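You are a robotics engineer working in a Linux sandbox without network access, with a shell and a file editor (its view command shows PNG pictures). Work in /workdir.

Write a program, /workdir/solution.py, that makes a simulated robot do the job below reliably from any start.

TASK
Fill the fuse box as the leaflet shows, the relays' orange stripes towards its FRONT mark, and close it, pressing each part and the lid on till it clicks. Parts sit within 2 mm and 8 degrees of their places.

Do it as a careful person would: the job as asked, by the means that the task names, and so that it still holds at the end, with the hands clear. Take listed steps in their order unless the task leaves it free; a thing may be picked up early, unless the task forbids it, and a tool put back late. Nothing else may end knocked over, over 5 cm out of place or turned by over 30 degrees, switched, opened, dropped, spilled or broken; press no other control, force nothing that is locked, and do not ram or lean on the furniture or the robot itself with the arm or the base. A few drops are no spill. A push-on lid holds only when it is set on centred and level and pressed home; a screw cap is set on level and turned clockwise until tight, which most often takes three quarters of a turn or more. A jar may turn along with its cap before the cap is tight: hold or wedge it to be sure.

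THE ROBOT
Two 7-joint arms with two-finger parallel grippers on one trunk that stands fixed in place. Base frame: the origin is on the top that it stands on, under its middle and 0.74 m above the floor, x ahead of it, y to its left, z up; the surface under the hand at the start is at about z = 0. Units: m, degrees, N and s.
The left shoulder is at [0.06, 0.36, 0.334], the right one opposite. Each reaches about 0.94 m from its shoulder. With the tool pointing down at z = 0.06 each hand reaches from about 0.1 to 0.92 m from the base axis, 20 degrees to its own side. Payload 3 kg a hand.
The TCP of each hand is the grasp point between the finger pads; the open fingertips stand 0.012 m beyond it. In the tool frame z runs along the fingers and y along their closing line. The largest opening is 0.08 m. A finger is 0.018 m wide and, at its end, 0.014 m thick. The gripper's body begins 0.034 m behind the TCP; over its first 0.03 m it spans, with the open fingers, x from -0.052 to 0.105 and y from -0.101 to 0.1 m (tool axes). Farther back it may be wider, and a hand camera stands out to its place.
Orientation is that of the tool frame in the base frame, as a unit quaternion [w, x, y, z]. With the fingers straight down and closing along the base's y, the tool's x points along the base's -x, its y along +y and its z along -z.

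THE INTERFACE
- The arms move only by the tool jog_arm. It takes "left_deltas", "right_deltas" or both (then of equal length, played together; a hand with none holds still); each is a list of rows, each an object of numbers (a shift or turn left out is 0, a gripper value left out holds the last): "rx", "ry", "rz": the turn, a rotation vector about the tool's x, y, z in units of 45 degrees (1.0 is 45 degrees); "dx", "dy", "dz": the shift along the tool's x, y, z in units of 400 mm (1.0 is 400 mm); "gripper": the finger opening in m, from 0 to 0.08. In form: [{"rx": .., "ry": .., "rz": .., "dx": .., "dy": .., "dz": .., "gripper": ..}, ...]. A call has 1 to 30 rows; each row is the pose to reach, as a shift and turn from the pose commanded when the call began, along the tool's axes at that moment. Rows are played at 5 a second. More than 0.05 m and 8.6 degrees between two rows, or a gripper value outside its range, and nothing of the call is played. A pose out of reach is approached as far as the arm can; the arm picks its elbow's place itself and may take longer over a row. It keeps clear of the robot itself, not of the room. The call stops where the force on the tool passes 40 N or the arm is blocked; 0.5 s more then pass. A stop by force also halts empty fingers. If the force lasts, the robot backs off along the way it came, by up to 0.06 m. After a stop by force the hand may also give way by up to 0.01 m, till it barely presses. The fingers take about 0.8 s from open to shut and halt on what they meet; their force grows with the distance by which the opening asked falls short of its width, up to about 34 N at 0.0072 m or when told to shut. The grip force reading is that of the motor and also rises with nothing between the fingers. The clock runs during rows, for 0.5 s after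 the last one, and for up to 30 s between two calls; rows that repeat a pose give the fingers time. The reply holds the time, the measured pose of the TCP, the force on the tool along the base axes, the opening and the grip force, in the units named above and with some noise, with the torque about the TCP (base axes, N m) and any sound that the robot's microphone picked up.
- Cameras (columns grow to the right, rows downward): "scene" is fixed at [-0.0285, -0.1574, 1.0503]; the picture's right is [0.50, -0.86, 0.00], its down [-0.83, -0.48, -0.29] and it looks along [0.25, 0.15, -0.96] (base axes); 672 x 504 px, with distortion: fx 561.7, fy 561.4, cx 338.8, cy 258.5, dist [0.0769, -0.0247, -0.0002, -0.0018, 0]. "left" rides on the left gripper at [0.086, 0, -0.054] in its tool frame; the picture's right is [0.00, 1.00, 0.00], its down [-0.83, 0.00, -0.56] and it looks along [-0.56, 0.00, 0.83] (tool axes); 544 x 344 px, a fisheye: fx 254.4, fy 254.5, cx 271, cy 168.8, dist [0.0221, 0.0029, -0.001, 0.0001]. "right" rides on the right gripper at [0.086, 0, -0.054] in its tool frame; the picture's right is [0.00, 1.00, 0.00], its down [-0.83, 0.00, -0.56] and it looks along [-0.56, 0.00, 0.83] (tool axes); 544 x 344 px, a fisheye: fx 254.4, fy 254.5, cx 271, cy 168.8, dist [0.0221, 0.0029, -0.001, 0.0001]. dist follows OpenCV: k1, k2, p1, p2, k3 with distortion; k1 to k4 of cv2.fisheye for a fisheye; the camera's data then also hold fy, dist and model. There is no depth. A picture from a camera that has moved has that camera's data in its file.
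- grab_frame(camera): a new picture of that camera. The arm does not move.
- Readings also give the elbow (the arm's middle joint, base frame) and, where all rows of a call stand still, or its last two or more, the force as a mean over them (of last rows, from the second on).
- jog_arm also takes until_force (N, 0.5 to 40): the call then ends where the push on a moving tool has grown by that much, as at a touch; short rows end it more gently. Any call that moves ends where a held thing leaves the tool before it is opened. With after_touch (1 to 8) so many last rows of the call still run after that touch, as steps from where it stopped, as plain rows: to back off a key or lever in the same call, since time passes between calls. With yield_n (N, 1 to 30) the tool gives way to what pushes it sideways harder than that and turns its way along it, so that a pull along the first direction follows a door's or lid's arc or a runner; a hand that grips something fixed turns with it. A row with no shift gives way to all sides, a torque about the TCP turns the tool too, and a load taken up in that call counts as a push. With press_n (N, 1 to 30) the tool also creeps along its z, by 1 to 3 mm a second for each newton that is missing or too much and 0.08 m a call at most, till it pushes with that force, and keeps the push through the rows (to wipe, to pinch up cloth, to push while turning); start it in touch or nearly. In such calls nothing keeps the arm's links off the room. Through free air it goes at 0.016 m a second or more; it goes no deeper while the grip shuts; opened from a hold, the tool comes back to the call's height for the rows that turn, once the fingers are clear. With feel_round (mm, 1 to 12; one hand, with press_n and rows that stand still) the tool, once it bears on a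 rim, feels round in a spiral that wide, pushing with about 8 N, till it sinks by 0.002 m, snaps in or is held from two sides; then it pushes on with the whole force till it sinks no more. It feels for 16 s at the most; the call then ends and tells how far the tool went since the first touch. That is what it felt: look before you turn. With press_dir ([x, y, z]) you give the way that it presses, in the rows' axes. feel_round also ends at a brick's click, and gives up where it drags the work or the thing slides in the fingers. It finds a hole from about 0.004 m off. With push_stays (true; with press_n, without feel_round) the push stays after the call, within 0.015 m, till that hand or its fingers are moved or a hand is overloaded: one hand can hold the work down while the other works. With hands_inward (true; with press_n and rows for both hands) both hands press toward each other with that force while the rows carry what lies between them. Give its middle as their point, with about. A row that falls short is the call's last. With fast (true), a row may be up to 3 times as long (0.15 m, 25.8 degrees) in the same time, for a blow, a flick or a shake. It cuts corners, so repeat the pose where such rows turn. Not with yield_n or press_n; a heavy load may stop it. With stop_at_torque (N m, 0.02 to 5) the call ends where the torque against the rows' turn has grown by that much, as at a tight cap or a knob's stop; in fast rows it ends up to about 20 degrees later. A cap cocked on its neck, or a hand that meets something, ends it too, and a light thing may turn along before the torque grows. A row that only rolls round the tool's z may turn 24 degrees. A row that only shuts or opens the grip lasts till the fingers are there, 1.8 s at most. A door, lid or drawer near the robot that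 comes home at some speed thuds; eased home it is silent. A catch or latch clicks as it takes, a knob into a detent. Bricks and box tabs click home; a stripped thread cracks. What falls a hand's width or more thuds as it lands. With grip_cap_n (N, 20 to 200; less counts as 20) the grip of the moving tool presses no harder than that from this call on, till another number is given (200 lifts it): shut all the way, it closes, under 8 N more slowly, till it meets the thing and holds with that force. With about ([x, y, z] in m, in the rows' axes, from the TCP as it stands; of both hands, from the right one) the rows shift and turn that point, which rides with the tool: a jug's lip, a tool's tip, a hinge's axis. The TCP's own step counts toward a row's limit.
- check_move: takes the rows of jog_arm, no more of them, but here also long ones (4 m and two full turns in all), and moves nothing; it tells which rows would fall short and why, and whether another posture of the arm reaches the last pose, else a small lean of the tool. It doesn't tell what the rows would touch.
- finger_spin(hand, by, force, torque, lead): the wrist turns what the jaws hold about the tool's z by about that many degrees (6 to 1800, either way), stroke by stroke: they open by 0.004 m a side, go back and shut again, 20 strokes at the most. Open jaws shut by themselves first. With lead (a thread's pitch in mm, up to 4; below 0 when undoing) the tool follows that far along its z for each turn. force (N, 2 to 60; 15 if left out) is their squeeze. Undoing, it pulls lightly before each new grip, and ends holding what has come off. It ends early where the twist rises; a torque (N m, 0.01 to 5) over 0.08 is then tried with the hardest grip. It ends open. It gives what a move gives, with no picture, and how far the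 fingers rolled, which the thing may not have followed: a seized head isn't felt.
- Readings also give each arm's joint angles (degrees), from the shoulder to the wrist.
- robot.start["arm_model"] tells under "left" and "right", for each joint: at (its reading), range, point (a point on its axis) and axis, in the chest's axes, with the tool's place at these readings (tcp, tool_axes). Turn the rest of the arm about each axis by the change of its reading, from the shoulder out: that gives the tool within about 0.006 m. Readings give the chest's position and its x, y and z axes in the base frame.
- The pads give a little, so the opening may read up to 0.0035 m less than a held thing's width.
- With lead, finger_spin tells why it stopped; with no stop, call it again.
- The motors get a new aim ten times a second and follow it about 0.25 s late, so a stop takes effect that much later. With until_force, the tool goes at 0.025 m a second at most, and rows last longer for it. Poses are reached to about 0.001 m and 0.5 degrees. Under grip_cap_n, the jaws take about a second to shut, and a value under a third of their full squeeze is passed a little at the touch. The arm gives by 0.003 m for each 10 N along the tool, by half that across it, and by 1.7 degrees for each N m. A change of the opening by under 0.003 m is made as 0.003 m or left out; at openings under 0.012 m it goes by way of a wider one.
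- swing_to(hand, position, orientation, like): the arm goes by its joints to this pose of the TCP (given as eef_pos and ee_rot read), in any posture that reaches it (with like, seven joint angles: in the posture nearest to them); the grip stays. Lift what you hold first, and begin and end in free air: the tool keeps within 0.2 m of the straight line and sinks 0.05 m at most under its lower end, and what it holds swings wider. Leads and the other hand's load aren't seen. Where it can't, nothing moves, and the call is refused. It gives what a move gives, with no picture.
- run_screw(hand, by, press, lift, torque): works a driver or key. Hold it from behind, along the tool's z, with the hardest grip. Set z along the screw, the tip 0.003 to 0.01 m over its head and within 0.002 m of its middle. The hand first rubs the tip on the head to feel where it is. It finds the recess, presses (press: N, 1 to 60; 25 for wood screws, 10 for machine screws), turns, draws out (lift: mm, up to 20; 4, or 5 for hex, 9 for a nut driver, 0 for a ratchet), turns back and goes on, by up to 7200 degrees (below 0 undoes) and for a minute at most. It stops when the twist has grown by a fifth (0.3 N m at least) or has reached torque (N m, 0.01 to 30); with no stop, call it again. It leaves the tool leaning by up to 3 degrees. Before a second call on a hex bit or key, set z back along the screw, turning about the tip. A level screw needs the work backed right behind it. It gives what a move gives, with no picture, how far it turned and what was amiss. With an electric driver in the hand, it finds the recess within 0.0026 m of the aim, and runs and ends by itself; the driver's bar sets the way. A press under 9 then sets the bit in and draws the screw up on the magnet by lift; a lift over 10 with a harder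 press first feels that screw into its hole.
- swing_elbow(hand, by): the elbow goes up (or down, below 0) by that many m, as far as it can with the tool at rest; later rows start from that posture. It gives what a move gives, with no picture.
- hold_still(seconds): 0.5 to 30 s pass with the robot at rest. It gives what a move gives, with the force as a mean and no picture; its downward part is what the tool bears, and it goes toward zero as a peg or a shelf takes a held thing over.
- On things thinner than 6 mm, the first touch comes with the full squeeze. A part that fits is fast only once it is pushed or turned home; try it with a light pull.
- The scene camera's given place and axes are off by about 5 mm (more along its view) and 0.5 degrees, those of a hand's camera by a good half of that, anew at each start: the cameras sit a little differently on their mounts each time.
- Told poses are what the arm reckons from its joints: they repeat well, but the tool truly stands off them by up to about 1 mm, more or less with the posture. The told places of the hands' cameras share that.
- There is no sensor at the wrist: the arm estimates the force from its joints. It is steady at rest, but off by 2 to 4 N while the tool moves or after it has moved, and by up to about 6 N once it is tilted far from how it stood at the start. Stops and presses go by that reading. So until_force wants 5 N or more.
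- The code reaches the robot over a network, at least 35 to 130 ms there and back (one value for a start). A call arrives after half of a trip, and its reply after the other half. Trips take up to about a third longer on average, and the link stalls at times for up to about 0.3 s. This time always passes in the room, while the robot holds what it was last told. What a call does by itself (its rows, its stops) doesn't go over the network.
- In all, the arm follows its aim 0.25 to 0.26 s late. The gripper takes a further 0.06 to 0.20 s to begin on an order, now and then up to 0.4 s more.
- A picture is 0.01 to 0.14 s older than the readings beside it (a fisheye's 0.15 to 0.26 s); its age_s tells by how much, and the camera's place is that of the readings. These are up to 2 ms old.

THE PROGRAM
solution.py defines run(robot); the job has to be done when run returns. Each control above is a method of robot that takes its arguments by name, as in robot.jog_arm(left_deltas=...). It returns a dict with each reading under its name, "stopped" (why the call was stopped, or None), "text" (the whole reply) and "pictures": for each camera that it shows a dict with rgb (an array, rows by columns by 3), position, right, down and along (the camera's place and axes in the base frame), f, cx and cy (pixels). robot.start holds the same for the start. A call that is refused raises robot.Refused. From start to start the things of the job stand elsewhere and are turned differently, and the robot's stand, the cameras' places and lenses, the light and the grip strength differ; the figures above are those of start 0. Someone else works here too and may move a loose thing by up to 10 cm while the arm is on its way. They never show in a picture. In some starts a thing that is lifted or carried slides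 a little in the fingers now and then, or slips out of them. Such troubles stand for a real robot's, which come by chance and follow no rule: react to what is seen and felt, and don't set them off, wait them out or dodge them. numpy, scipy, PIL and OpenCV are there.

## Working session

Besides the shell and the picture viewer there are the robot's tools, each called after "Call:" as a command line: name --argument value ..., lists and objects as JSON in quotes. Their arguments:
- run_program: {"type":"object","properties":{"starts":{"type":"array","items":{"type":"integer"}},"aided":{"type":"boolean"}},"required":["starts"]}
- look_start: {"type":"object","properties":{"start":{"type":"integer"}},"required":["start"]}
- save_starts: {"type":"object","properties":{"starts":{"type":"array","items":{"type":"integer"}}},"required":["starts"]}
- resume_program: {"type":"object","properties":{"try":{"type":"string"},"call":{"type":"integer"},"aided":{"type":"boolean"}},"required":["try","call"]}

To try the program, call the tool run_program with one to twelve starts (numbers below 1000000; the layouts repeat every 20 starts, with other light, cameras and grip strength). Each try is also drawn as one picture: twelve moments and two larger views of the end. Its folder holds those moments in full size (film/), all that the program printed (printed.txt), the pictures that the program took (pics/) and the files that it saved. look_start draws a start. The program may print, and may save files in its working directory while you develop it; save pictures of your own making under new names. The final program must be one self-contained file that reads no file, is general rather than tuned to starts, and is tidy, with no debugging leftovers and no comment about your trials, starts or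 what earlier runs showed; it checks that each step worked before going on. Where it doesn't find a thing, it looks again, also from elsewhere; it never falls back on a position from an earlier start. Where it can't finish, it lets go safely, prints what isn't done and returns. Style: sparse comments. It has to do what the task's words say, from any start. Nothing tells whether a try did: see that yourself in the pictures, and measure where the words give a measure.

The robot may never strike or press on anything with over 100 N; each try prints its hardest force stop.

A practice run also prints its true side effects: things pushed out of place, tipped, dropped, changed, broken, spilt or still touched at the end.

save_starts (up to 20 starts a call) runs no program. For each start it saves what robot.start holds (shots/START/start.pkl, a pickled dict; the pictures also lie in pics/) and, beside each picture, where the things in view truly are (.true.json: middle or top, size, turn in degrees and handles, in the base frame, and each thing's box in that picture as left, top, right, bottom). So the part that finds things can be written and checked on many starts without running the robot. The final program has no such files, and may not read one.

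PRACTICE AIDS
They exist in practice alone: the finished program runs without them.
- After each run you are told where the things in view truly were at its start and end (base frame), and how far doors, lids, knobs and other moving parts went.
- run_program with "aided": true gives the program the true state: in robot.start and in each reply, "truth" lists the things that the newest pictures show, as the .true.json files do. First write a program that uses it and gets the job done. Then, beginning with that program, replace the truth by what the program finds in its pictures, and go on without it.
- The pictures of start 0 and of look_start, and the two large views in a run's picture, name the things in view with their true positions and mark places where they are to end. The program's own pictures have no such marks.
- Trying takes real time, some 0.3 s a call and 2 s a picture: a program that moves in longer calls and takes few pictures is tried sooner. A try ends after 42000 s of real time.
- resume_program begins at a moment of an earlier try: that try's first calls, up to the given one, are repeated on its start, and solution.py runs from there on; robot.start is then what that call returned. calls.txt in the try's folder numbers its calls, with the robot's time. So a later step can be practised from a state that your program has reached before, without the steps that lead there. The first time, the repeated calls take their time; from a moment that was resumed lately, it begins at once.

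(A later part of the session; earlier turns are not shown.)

```bash
cd /workdir && cat src/d_arm.py src/e_job.py
```

```text
# ---------------------------------------------------------------- the arms

GIVE, SPRAWL = 0.33, 0.1  # mm per newton that a pressing hand yields upwards, and away from its shoulder


class Chain:
    """Kinematics of one arm, for many poses at once."""
    REST = np.radians([0, -10, 0, 135, 0, 55, 0])
    MARGIN = np.radians([[25, 20, 25, 45, 25, 45, 35], [25, 20, 25, 16, 25, 25, 35]])

    def __init__(self, start, side):
        model = start["arm_model"][side]
        chest = Pose(np.multiply(start["chest position"], 1000), np.transpose(start["chest axes"]))
        self.zero, self.limits = np.radians(model["at"]), np.radians(model["range"]).T
        self.points = chest @ np.multiply(model["point"], 1000)
        self.axes = np.array(model["axis"]) @ chest.R.T
        self.tool = told_pose(start, side)

    def forward(self, q):
        R, t = np.tile(np.eye(3), (len(q), 1, 1)), np.zeros((len(q), 3))
        points, axes = [], []
        for point, axis, angle in zip(self.points, self.axes, (q - self.zero).T):
            points.append(R @ point + t)
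            axes.append(R @ axis)
            R = R @ Rotation.from_rotvec(angle[:, None] * axis).as_matrix()
            t = points[-1] - R @ point
        return R @ self.tool.p + t, R @ self.tool.R, np.stack(points, 1), np.stack(axes, 1)

    def crowding(self, q):
        low, high = self.limits[0] + self.MARGIN[0], self.limits[1] - self.MARGIN[1]
        return np.minimum(q - low, 0) / self.MARGIN[0] + np.maximum(q - high, 0) / self.MARGIN[1]

    def solve(self, poses):
        """Elbow-up joint angles for each pose and their strain, inf where out of reach."""
        p, R = np.array([g.p for g in poses]), np.array([g.R for g in poses])
        q = np.tile(self.REST, (len(poses), 1))
        wrist = p - 200 * R[:, :, 2] - self.points[0]
        q[:, 0] = np.arctan2(wrist[:, 1], wrist[:, 0]) * self.axes[0, 2]
        rest = self.forward(q)[1].transpose(0, 2, 1) @ R
        q[:, 6] = (np.arctan2(rest[:, 1, 0] - rest[:, 0, 1], rest[:, 0, 0] + rest[:, 1, 1])
                   * (self.axes[6] @ self.tool.R[:, 2]))
        roll = self.limits[:, 6].mean()
        for count in range(45):
            at, facing, points, axes = self.forward(q)
            spin = Rotation.from_matrix(R @ facing.transpose(0, 2, 1)).as_rotvec()
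            error = np.c_[p - at, 300 * spin][..., None]
            J = np.concatenate([np.cross(axes, at[:, None] - points), 300 * axes], 2)
            inverse = J @ np.linalg.inv(J.transpose(0, 2, 1) @ J + 100 * np.eye(6))
            ease = (-0.25 * self.crowding(q) - q * (0, 0, 0.3, 0, 0.06, 0, 0))[..., None] * (count < 38)
            step = (ease + inverse @ (error - J.transpose(0, 2, 1) @ ease))[..., 0]
            q += step / np.maximum(np.abs(step).max(1, keepdims=True) / 0.35, 1)
            q[:, :6] = np.clip(q[:, :6], *self.limits[:, :6])
            q[:, 6] = (q[:, 6] - roll + np.pi) % (2 * np.pi) + roll - np.pi
        crowding = np.abs(self.crowding(q))
        strain = (crowding ** 2).sum(1) + 0.3 * q[:, 2] ** 2
        return q, np.where((norm(error[..., 0]) < 1) & (crowding.max(1) < 0.8), strain, np.inf)


def told_pose(reading, side):
    w, *xyz = reading[side + "_ee_rot"]
    return Pose(np.multiply(reading[side + "_eef_pos"], 1000), Rotation.from_quat([*xyz, w]).as_matrix())


def along(path, pace):
    """Poses a row apart on a chain of poses, easing into and out of a long way."""
    ends = np.cumsum([0] + [max(np.divide(a.gap(b), (pace, 7))) + 1e-6 for a, b in zip(path, path[1:])])
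    count = int(ends[-1]) + 1
    shares = np.linspace(0, 1, count + 1)[1:]
    if count > 1 and (pace > 20 or path[0].gap(path[-1])[1] > 15):
        shares = np.r_[0.3 / count, np.linspace(0, 1, count + 2)[1:-1], 1 - 0.2 / count, 1]
    spots = np.interp(shares * ends[-1], ends, range(len(path))) * (1 - 1e-9)
    return [path[int(spot)].towards(path[int(spot) + 1], spot % 1) for spot in spots]


class Link:
    """The robot with its newest readings and the clicks heard so far."""

    def __init__(self, robot):
        self.robot, self.reading, self.clicks = robot, robot.start, 0

    def call(self, name, **arguments):
        try:
            reply = getattr(self.robot, name)(**arguments)
        except self.robot.Refused as refusal:
            raise Setback(f"{name} was refused: {refusal}") from None
        if "left_eef_pos" in reply:
            self.reading = reply
        heard = [line for line in reply["text"].splitlines() if line.startswith("heard")]
        self.clicks += any("snap" in line or "click" in line for line in heard)
        if "left the tool" in (reply.get("stopped") or ""):
            raise Slipped("a part slipped out of the fingers")
        return reply


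class Arm:
    """One arm. Its poses are in the common frame: the told pose plus a calibrated bias."""

    def __init__(self, link, side):
        self.link, self.side = link, side
        self.chain = Chain(link.reading, side)
        self.bias, self.mount = np.zeros(3), CAMERA
        self.aim = self.pose
        self.home = Pose((535, self.chain.points[0, 1], 430), DOWN)

    def read(self, name):
        return np.array(self.link.reading[f"{self.side}_{name}"])

    @property
    def pose(self):
        return told_pose(self.link.reading, self.side) + self.bias

    @property
    def opening(self):
        return 1000 * float(self.read("gripper_width"))

    @property
    def joints(self):
        return np.radians(self.read("joint angles"))

    @property
    def force(self):
        return self.read("wrist_force")

    def shift_bias(self, shift):
        self.bias, self.aim = self.bias + shift, self.aim + shift

    def rows(self, poses, grip=None):
        rows, last = [], 0
        for pose, opening in zip(poses, np.broadcast_to(grip, len(poses))):
            step = self.aim.inv @ pose
            spin = turn_of(step.R)
            last = spin if norm(spin - last) < 180 else spin - 360 * spin / norm(spin)
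            rows.append(dict(zip(("dx", "dy", "dz", "rx", "ry", "rz"), np.r_[step.p / 400, last / 45].tolist())))
            if opening is not None:
                rows[-1]["gripper"] = float(np.clip(opening, 0, 80)) / 1000
        return rows

    def play(self, poses, grip=None, **options):
        """Play one row for each pose; tells whether the call was stopped."""
        reply = self.link.call("jog_arm", **{self.side + "_deltas": self.rows(poses, grip)}, **options)
        off, skew = self.pose.gap(poses[-1])
        adrift = (off > 2.2 or skew > 1.2) and norm(self.force) < 5
        self.aim = self.pose if reply["stopped"] or adrift else poses[-1]
        return bool(reply["stopped"])

    def move(self, goal, pace=35, grip=None, via=()):
        """Go through free air."""
        for path in (via, ()):
            poses = along([self.aim, *path, goal], pace) + [goal]
            for first in range(0, len(poses), 30):
                if self.play(poses[first:first + 30], grip):
                    raise Setback(f"the {self.side} hand was stopped on its way")
            off, skew = self.pose.gap(goal)
            if off < 2.2 and skew < 1.2:
                return
        if off > 4 or skew > 2:
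            raise Setback(f"the {self.side} hand fell short")

    def reaches(self, poses):
        reply = self.link.call("check_move", **{self.side + "_deltas": self.rows(poses)})
        return "fall short" not in reply["text"]

    def raise_elbow(self):
        """Bring the elbow back up if it has drifted sideways."""
        upright = self.chain.forward(self.chain.solve([self.aim])[0])[2][0, 3]
        if norm(self.chain.forward(self.joints[None])[2][0, 3] - upright) > 55:
            self.link.call("swing_elbow", hand=self.side, by=0.3)

    def grip(self, opening):
        self.play([self.aim] * 2, opening)

    def touch(self, goal, force=5):
        """Creep towards a pose; tells whether something was met."""
        return self.play(along([self.aim, goal], max(1.5, self.aim.gap(goal)[0] / 25)), until_force=force)

    def braced(self, pose, force):
        """What to aim at in the plane so that the hand stays over the pose while it pushes."""
        outwards = (self.aim.p - self.chain.points[0]) * (1, 1, 0)
        return pose + -SPRAWL * max(force - 4, 0) * outwards / norm(outwards) + (self.aim.p - pose.p) * Z

    def shove(self, pose, force):
        """Push harder than a press can, by aiming as deep as the arm gives under that force."""
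        goal = self.braced(pose, force) + (self.pose.p - self.aim.p - GIVE * force) * Z
        self.play(along([self.aim, goal], 1) + [goal] * 2)

    def press(self, poses, force):
        """Push straight down with a force while following the poses in the plane."""
        poses = [self.braced(pose, force) for pose in poses]
        self.link.call("jog_arm", **{self.side + "_deltas": self.rows(poses)},
                       press_n=force, press_dir=(-Z @ self.aim.R).tolist())
        self.aim = poses[-1] + (self.pose.p - poses[-1].p - GIVE * force) * Z

    def wiggle(self, spot, force, radius):
        """Press while going round in a small circle."""
        self.press([spot + radius * turn(Z, angle) @ X for angle in range(0, 540, 45)] + [spot] * 3, force)

    def look(self):
        time.sleep(0.4)  # the picture lags behind the readings
        picture = self.link.call("grab_frame", camera=self.side)["pictures"][self.side]
        axes = Rotation.from_matrix(np.transpose([picture[k] for k in ("right", "down", "along")]))
        return View(picture, Pose(self.pose.p, axes.as_matrix() @ CAMERA.R.T), self.mount, self.opening)


# ---------------------------------------------------------------- moving about

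CRUISE = 76
ROBOT = [Solid.standing(45, 0, 100, 100, 0, 900)] + [
    Solid.standing(x, y, *block) for y in (-360, 360)
    for x, *block in ((20, 230, 90, 0, 220), (10, 205, 170, 0, 220), (60, 180, 240, 220, 420))]


@cache
def hand_points(opening):
    return np.concatenate([s.skin(3) for s in fingers(opening)] + [s.skin(14) for s in PALM])


class Bench:
    """Both arms at the kit: calibration, and travel that keeps clear of what stands there."""

    def __init__(self, robot):
        self.link = Link(robot)
        self.arms = [Arm(self.link, side) for side in ("right", "left")]
        self.kit = self.box = None
        self.room, self.parts, self.lettering = [], [], Lettering()

    def other(self, arm):
        return self.arms[arm is self.arms[0]]

    def fixtures(self):
        if not self.kit:
            return []
        return [BOARD.placed(self.kit)] + [s.placed(self.box) for s in BOX] + [s.placed(self.kit) for s in HOLDERS]

    def obstacles(self, but=None, gone=()):
        parts = [part for part in self.parts if part.pose and part not in (but, *gone)]
        return sum([part.solids(self.kit @ part.pose) for part in parts], self.fixtures() + self.room + ROBOT)

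    def elbow_room(self, arm, q):
        """Whether the elbow clears the walls, also where it leans back and may drift outwards."""
        elbows, shoulder = arm.chain.forward(q)[2][:, 2], arm.chain.points[0]
        drifted = shoulder + np.outer(np.sin(np.maximum(-q[:, 1], 0)), 320 * Y * np.sign(shoulder[1]))
        return np.all([(wall.distance(elbows) > 100) & (wall.distance(drifted) > 70) for wall in self.room], 0)

    def ease(self, arm, poses):
        """Joint angles and strain for each pose; the strain is inf where the arm can't take it."""
        q, strain = arm.chain.solve(poses)
        return q, np.where(self.elbow_room(arm, q), strain, np.inf)

    def upright(self, x, y, z, yaw):
        return self.kit @ Pose((x, y, z), turn(Z, yaw) @ DOWN)

    def travel(self, arm, goal, load=(), grip=None):
        """Go up, across and down, turning the way round that the joints allow."""
        points = np.concatenate([hand_points(round(max(arm.opening, grip or 0)))] + [s.skin(4) for s in load])
        solids, shares = self.obstacles(), np.linspace(0, 1, 15)[:, None]

        def raised(pose, floor=CRUISE):
            return pose + max(0, floor - (pose @ points)[:, 2].min()) * Z

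        def free_path(start, end):
            arc, R = arm.chain.forward(arm.joints + shares * (arm.chain.solve([end])[0] - arm.joints))[:2]
            line = start.p + shares * (end.p - start.p)
            for places, floor in product((line, arc), (CRUISE - 10, CRUISE + 50)):
                path = [raised(Pose(*spot), floor) for spot in zip(places, R)][1:-1]
                if (np.isfinite(self.ease(arm, path)[1][2:-2]).all()
                        and all(clearance(solids, pose @ points) > 4 for pose in path) and arm.reaches(path + [end])):
                    return path

        if raised(arm.aim).gap(arm.aim)[0] > 1:
            arm.move(raised(arm.aim))
        arm.raise_elbow()
        end = raised(goal)
        if path := free_path(arm.aim, end):
            arm.move(end, grip=grip, via=path)
        elif arm.aim.gap(arm.home)[0] > 10 and goal is not arm.home:
            self.travel(arm, arm.home, load)
            return self.travel(arm, goal, load, grip)
        else:
            raise Setback(f"no free way for the {arm.side} hand")
        if end.gap(goal)[0] > 1:
            arm.move(goal)

    def take_turn(self, arm):
        idle = self.other(arm)
        if idle.pose.gap(idle.home)[0] > 10:
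            self.travel(idle, idle.home)

    def look_from(self, arm, pose, grip=80):
        self.take_turn(arm)
        self.travel(arm, pose, grip=grip)
        return arm.look()

    def strain(self, arm, poses, opening=80):
        """How awkward each pose is for this arm; inf where it is out of reach or blocked."""
        solids, points = self.obstacles(), hand_points(opening)
        return np.array([s if np.isfinite(s) and clearance(solids, pose @ points) > 6 else np.inf
                         for s, pose in zip(self.ease(arm, poses)[1], poses)])

    def easiest(self, poses):
        """For each pose the arm that takes it with the least strain, or None."""
        strain = np.array([self.strain(arm, poses) for arm in self.arms])
        return [self.arms[s.argmin()] if s.min() < 1 else None for s in strain.T]

    def register(self):
        """Find the box, then calibrate each hand's height and camera on it."""
        for arm in self.arms:
            arm.raise_elbow()
            arm.move(arm.home, via=[arm.aim + (400 - arm.aim.p[2]) * Z])
        scout = self.arms[0]
        for x, y in ((360, 0), (400, -140), (400, 140), (470, 0)):
            view = self.look_from(scout, Pose((x, y, 260), turn(Y, 25) @ DOWN))
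            kit, count = fit_labels(view, find_box(view))
            if count >= 8:
                break
        else:
            raise Setback("the fuse box is not in sight")
        self.kit = self.box = levelled(kit)
        self.room = [s.placed(self.kit) for s in ROOM]
        for arm in self.arms:
            self.calibrate(arm, first=arm is scout)

    def calibrate(self, arm, first):
        away = -np.sign(arm.home.p[1])
        self.take_turn(arm)
        spots = [self.upright(0, y * away, BOX_TOP + TIP, yaw * away) for y in (21, 65) for yaw in (0, 45, 90)]
        spot = spots[np.argmin(self.strain(arm, [spot + 14 * Z for spot in spots], 0).round(1))]
        self.travel(arm, spot + 14 * Z, grip=0)
        if not arm.touch(spot + -10 * Z) or arm.pose.gap(spot)[0] > 9:
            raise Setback("the box's top is not where it was seen")
        arm.shift_bias((spot.p - arm.pose.p) * Z)
        views = []
        for yaw, z in ((0, 135), (45, 165), (90, 145), (165, 135), (-70, 150)):
            poses = [self.upright(x, y * away, z, yaw * away) for x in (0, 25) for y in (0, 40, -40)]
            strain = self.strain(arm, poses).round(1)
            if strain.min() < 1.5:
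                views.append(self.look_from(arm, poses[strain.argmin()]))
        kit, arm.mount = fit_mount(views, self.kit, CAMERA)
        if first:
            self.kit = self.box = kit
        for view in views:
            view.set_pose(view.tool, arm.mount)
            self.lettering.learn(view, kit)
        arm.shift_bias(self.kit.p - kit.p)
```

```bash
cd /workdir && cat src/f_plan.py src/g_find.py
```

```text
# ---------------------------------------------------------------- planning grasps

PASS_BITE = 5.5
PAD = grid((-9, 9), [0], (-8, TIP)).reshape(-1, 3)
STAGES = grid(range(-50, 220, 25), range(-240, 240, 25), [0]).reshape(-1, 3)


class Grasp:
    """The tool's pose in a part's frame, the part's width between the pads, and what speaks against it."""

    def __init__(self, tool, width, cost=0):
        self.tool, self.width, self.cost = tool, width, cost

    def opening(self, gap):
        return max(round(self.width + 2 * gap), 12)


@cache
def top_grasps(kind, bite):
    return [Grasp(Pose((TIP - bite) * Z, turn(Z, yaw) @ DOWN), width, 4 / np.sqrt(bite * min(length, 18)))
            for yaws, (length, width) in (((0, 180), kind.size[:2]), ((90, -90), kind.size[1::-1]))
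            for yaw in yaws if width < 40]


@cache
def side_grasps(kind, up):
    """Ways to take a part from above however it lies: a list for each attitude of the tool, firmest first."""
    up, found = np.array(up), []
    down, foot = -np.sign(up) * (np.abs(up) == np.abs(up).max()), (kind.corners @ up).min()
    for across, sign, tilt in product(np.eye(3), (1, -1), (0, 15, -15, 30, -30)):
        if abs(up @ across) > 0.3:
            continue
        size = np.where(across * Z, kind.height, kind.size)
        ticks = [[0] if along else np.arange(0.25 - half, half, 0.5) for along, half in zip(across, kind.body.half)]
        face = kind.body.pose @ grid(*ticks).reshape(-1, 3)
        ahead = turn(across, tilt) @ down
        R, alike = np.c_[np.cross(sign * across, ahead), sign * across, ahead], []
        for offset, height in product(np.arange(-16, 16.1, 0.8), (0.8, 3.5, 7, 10, 13.5)):
            tool = Pose(offset * R[:, 0] - Z * size / 2, R)
            tool += down * ((tool @ PAD @ up).min() - foot - height)
            x, _, z = (tool.inv @ face).T
            area = np.sum((np.abs(x) < 8.5) & (z < TIP - 0.7) & (z > -8)) / 4
            cost = 4 / np.sqrt(np.clip(area, 1, 150)) + abs(tilt) / 150 + abs(offset) / 100
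            if area >= max(14, len(face) / 32):
                alike.append(Grasp(tool, size @ across, cost + 0.4 * across[2] + 0.1 * (height < 2)))
        found.append(sorted(alike, key=lambda grasp: grasp.cost))
    return found


@cache
def giving_grasps(kind, up, taking):
    """Those of the side grasps that leave the top free for a second hand."""
    taker = taking.tool @ hand_points(taking.opening(3))

    def has_room(grasp):
        hand = fingers(grasp.width) + fingers(grasp.opening(3)) + PALM
        return clearance(hand, grasp.tool.inv @ taker) > 1

    low = [[grasp for grasp in alike if (grasp.tool @ PAD)[:, 2].max() < -PASS_BITE - 1.2]
           for alike in side_grasps(kind, up)]
    return [list(filter(has_room, alike)) for alike in low if any(map(has_room, alike[::5] + alike[-1:]))]


def higher(solids, level):
    return [solid for solid in solids if solid.corners()[:, 2].max() > level + 0.5]


def up_in(pose):
    return tuple(pose.R[2].round(2) + 0)


@dataclass
class Plan:
    """An arm takes the part, and it or a taker brings it to a goal in the kit's frame."""
    action: str
    cost: float
    arm: Arm
    grasp: Grasp
    gap: float
    goal: Pose
    taking: Grasp = None
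    meeting: Pose = None


def cheapest(plans, limit=np.inf):
    return min((plan for plan in plans if plan.cost < limit), key=lambda plan: plan.cost, default=None)


class Planner(Bench):
    """Chooses who takes a part and how: straight to its socket, by way of the other hand, or aside first."""

    def finger_gap(self, pose, grasp, solids):
        """The widest gap beside the part with which the hand comes down freely; 0 where it can't."""
        tool = self.kit @ pose @ grasp.tool
        for gap in (4, 2.5, 1.5):
            points = hand_points(grasp.opening(gap))
            if all(clearance(solids, (tool + rise * Z) @ points) > 0.6 for rise in (0, 6)):
                return gap
        return 0

    def free_grasps(self, pose, attitudes, solids):
        """For each attitude of the tool the best free grasp, its gap, and each arm's strain there."""
        for alike in filter(None, attitudes):
            strain = [self.ease(arm, [self.kit @ pose @ alike[0].tool])[1][0] for arm in self.arms]
            free = ((grasp, gap) for grasp in alike if (gap := self.finger_gap(pose, grasp, solids)))
            if min(strain) < 2 and (best := min(islice(free, 5), key=lambda f: f[0].cost + 0.5 / f[1], default=None)):
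                yield from ((arm, *best, s + 2 * best[0].cost + 1 / best[1])
                            for arm, s in zip(self.arms, strain) if s < 2)

    def socket_option(self, part, arm, grasp):
        """The strain and the part's pose for the easier way round in which it fits its socket."""
        goals = [part.place @ Pose(R=turn(Z, yaw)) for yaw in (0, 180)[:2 - part.kind.keyed]]
        solids = self.obstacles(but=part)
        strain = self.ease(arm, [self.kit @ goal @ grasp.tool for goal in goals])[1] + (0, 0.3)[:len(goals)]
        strain += [0 if self.finger_gap(goal, grasp, solids) > 2 else np.inf for goal in goals]
        return strain.min(), goals[strain.argmin()]

    @cache
    def meeting(self, giver, giving, taking):
        """The strain and the part's pose at which both hands hold it most easily."""
        apart = (giving.tool.R - taking.tool.R)[:, 2] * np.sign(giver.home.p[1])
        facing = Rotation.align_vectors([-Y], [apart])[0].as_matrix()
        poses = [Pose((x, 0, z), turn(Z, yaw) @ turn(X, lean) @ turn(Y, roll) @ facing)
                 for x, z in ((380, 300), (450, 360)) for roll in range(0, 360, 20)
                 for yaw, lean in ((0, 0), (20, 0), (-20, 0), (0, 20), (0, -20))]
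        hands = (giver, giving), (self.other(giver), taking)
        strain = sum(self.ease(arm, [pose @ grasp.tool for pose in poses])[1] for arm, grasp in hands)
        for index in np.argsort(strain)[:20]:
            points = np.concatenate([poses[index] @ grasp.tool @ (hand_points(20) - back * Z)
                                     for _, grasp in hands for back in (0, 100)])
            if clearance(self.room + ROBOT, points) > 15:
                return strain[index], poses[index]
        return np.inf, None

    def direct_plans(self, part, pose, solids):
        attitudes = [[grasp] for grasp in top_grasps(part.kind, part.kind.bite) if pose.R[2, 2] > 0.95]
        for arm, grasp, gap, cost in self.free_grasps(pose, attitudes, solids):
            strain, goal = self.socket_option(part, arm, grasp)
            yield Plan("fit", cost + strain + part.tried.count((arm, grasp)) / 2, arm, grasp, gap, goal)

    def pass_plans(self, part, pose, solids):
        for taking in top_grasps(part.kind, PASS_BITE):
            attitudes = giving_grasps(part.kind, up_in(pose), taking)
            for arm, grasp, gap, cost in self.free_grasps(pose, attitudes, solids):
                strain, goal = self.socket_option(part, self.other(arm), taking)
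                if strain < 2:
                    more, meeting = self.meeting(arm, grasp, taking)
                    more += 2 * taking.cost + part.tried.count((arm, grasp)) / 2
                    yield Plan("pass", cost + strain + more, arm, grasp, gap, goal, taking, meeting)

    def plan_fitting(self, part, pose, solids):
        """The best way from this pose into the socket, or None."""
        return cheapest(self.direct_plans(part, pose, solids), 5) or cheapest(self.pass_plans(part, pose, solids), 7)

    def free_poses(self, part, pose, solids):
        """Poses like this one, but on the freest spots of the board, each with a cost."""
        flat = laid_flat(part.kind, pose + -(pose @ part.kind.body.pose.p), [BOARD])
        standing = higher(solids, BOARD_TOP)
        room = [clearance(standing, self.kit @ (spot + [BOARD_TOP * Z]), 40) for spot in STAGES]
        return [(Pose(STAGES[i], turn(Z, yaw)) @ flat, (40 - room[i]) / 15)
                for i in np.argsort(room)[:-25:-1] for yaw in range(0, 360, 30)]

    def plan_aside(self, part, now, later):
        """A way to lift the part to a free spot from which it can be fitted later, or None."""
        kind, plans = part.kind, []
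        goals = self.free_poses(part, part.pose, later)
        grasps = self.free_grasps(part.pose, side_grasps(kind, up_in(part.pose)), now)
        for arm, grasp, gap, cost in sorted(grasps, key=lambda g: g[3])[:3]:
            strain = self.ease(arm, [self.kit @ goal @ grasp.tool for goal, _ in goals])[1]
            plans += [Plan("aside", cost + s + more, arm, grasp, gap, goal)
                      for (goal, more), s in zip(goals, strain) if s < 2]
        up = up_in(goals[0][0])
        onward = top_grasps(kind, kind.bite) if up[2] > 0.9 else [
            alike[0] for taking in top_grasps(kind, PASS_BITE) for alike in giving_grasps(kind, up, taking)]
        roomy = (plan for plan in sorted(plans, key=lambda plan: plan.cost)
                 if self.finger_gap(plan.goal, plan.grasp, later) > 2
                 and any(self.finger_gap(plan.goal, grasp, later) > 2 for grasp in onward))
        workable = (replace(plan, cost=plan.cost + following.cost) for plan in islice(roomy, 40)
                    if (following := self.plan_fitting(part, plan.goal, later)))
        return cheapest(islice(workable, 5))

    def plan_drag(self, part, solids):
        """A way to draw the part out of a tight spot under the closed fingertips, or None."""
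        skin = np.concatenate([solid.skin(2) for solid in part.solids(part.pose)])
        middle, (foot, top) = part.pose @ part.kind.body.pose.p, np.percentile(skin[:, 2], (0, 100))
        solids = higher(solids, foot + 2)

        def room(shift):
            return clearance(solids, self.kit @ (skin + shift), 17)

        def free(tool, shift):
            return all(clearance(solids, (tool + self.kit.R @ shift * share) @ hand_points(0)) > 1.2
                       for share in (0, 0.5, 1))

        shifts = [length * turn(Z, angle) @ X for angle in range(0, 360, 15) for length in (10, 16, 24, 34)]
        shifts = [shift for shift in shifts if room(shift) > room(0) + 2
                  and all(room(share * shift) > min(room(0) - 0.1, 1) for share in (0.1, 0.3, 0.5, 0.7))
                  and floor_under(middle + 1.5 * shift, [BOARD]) == floor_under(middle, [BOARD])]
        offsets = sorted(grid(*[range(-8, 9, 2)] * 2, [0]).reshape(-1, 3), key=norm)[:49]
        for shift, offset in product(sorted(shifts, key=lambda shift: norm(shift) / 6 - room(shift))[:8], offsets):
            tools = [self.upright(*(middle + offset)[:2], top + TIP, yaw) for yaw in range(0, 360, 30)]
            tools = [tool for tool in tools if free(tool, shift)]
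            plans = [Plan("drag", strain, arm, Grasp((self.kit @ part.pose).inv @ tool, 0), 0, part.pose + shift)
                     for arm in self.arms if tools for tool, strain in zip(tools, self.ease(arm, tools)[1]) if strain < 1]
            if plans:
                return cheapest(plans)


# ---------------------------------------------------------------- taking stock

ZONES = ((10, -215), (150, -205), (42, 200))
LID_REST = Pose((155, 0, 52))
KIND_IN_HOLDER = {18.5: (CUBE, 49), 14.5: (MICRO, 49), 11.25: (CARTRIDGE, 34), 14: (BLADE, 32.5)}


class Stock(Planner):
    """Keeps track of where each part lies."""

    def __init__(self, robot):
        super().__init__(robot)
        self.steps = leaflet_steps()
        self.parts = sum(self.steps, [])

    def floors(self):
        return self.fixtures()[:1 + len(BOX)]

    def sights(self, views, part, more=()):
        things = self.obstacles(but=part) + [s.placed(self.box) for s in PRINT] + list(more)
        return [Sight(view, things) for view in views]

    def views_from(self, poses):
        """Pictures from those of the poses that an arm can take."""
        views, takers = [], self.easiest(poses)
        for arm in sorted(self.arms, key=lambda arm: -arm.pose.gap(arm.home)[0]):
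            for pose in [pose for pose, taker in zip(poses, takers) if taker is arm]:
                with suppress(Setback):
                    views.append(self.look_from(arm, pose))
        return views

    def views_around(self, spots, height=120):
        return self.views_from([self.upright(x, y, height, yaw) for x, y in spots for yaw in (-90, 0, 90, 180)])

    def check_box(self):
        """Look at the box from above, and follow it if it has been moved."""
        for yaw in (0, 90, -90, 180):
            for view in self.views_from([self.upright(20, 0, 180, yaw)]):
                for guess in (self.kit, find_box(view)):
                    kit, count = fit_labels(view, guess, leeway=(8, 8, 1, 0.1, 0.1, 2))
                    print("box", count, kit.p - self.kit.p)
                    if count > 6:
                        return self.follow(kit)
        raise Setback("the fuse box is not in sight")

    def survey(self):
        """Find the parts that stand in the holders, then those that lie about."""
        lid = self.parts[-1]
        lid.pose = lid.pose or LID_REST
        views = self.views_around(ZONES)
        sights, guesses = self.sights(views, None), []
        for holder in HOLDERS:
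            kind, top = KIND_IN_HOLDER[holder.half[0]]
            pose = Pose((*holder.pose.p[:2], top))
            near = nearest(sights, self.kit @ pose.p)
            guesses += [(part.quality(self.kit @ pose, near), part, pose) for part in self.parts if part.kind is kind]
        for quality, part, pose in sorted(guesses, key=lambda guess: -guess[0]):
            if quality > -0.3 and not part.pose and all(other.pose is not pose for other in self.parts):
                part.pose = pose
        for part in self.parts:
            if not part.pose:
                self.find(part, views, (40, 0), (210, 380))

    def find(self, part, views, middle, reach):
        """Search the pictures for the part within a reach of a point of the kit's plan."""
        sights, floors, found = self.sights(views, part), self.floors(), []
        for spot in likely_spots(part, sights, floors, self.kit @ (*middle, 0), reach):
            if near := nearest(sights, spot + 8 * Z):
                score, pose = resting_poses(part, near, floors, spot)[0]
                if part.quality(pose, near) > 0.25:
                    found.append((score, part.snap(pose, near, (1, 1, 1, 2, 2, 2))))
        part.pose = self.at_rest(part, max(found, key=lambda f: f[0])[1]) if found else None
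        print("find", part.name, len(views), [round(f[0]) for f in found], part.pose and (part.pose.p, part.pose.R[:, 2], part.pose.R[:, 0]))
        return bool(found)

    def at_rest(self, part, pose):
        """A measured pose in the kit's frame; what lies nearly flat lies quite flat."""
        flat = laid_flat(part.kind, pose, self.floors())
        off, skew = pose.gap(flat)
        return self.kit.inv @ (flat if off < 2.5 and skew < 6 else pose)

    def search(self, part):
        """Look for a part round where it was last, then all over the table."""
        if part.pose:
            last = (part.pose @ part.kind.body.pose.p)[:2]
            views = self.views_around([last])
            with suppress(Setback):
                part.pose = self.at_rest(part, self.measure(part, self.kit @ part.pose, self.sights(views, part), 0.45))
                return
            if self.find(part, views, last, (70, 70)):
                return
        wide = self.views_around([(60, -190), (60, 190), (20, 0)], 230)
        for spot in likely_spots(part, self.sights(wide, part), self.floors(), self.kit @ (40, 0, 0), (300, 480)):
            spot = (self.kit.inv @ spot)[:2]
            if self.find(part, self.views_around([spot]), spot, (50, 50)):
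                return
        raise Setback(f"the {part.name} is nowhere to be seen")

    def measure(self, part, pose, sights, least=0.2):
        """The part's exact pose from close pictures, given one that is nearly right."""
        middle = part.kind.body.pose.p
        rough = part.fit(pose, sights, ROOM[:1], (1.5, 1.5, 0.7, 1, 1, 3), 2)[1]
        near = rough if pose.gap(rough)[1] > 6 else pose + (rough @ middle - pose @ middle)
        fine = part.snap(near, sights, (1, 1, 1, 2, 2, 2))
        quality = part.quality(fine, sights)
        print("measure", part.name, "q%.2f" % quality, "rough", (rough.p - pose.p).round(1), turn_of(rough.R @ pose.R.T).round(1), "fine", (fine.p - pose.p).round(1), turn_of(fine.R @ pose.R.T).round(1))
        off, skew = pose.gap(fine)
        if quality < least or off > 4.5 or skew > 12:
            raise Setback(f"the {part.name} is not where it was seen")
        return fine
```

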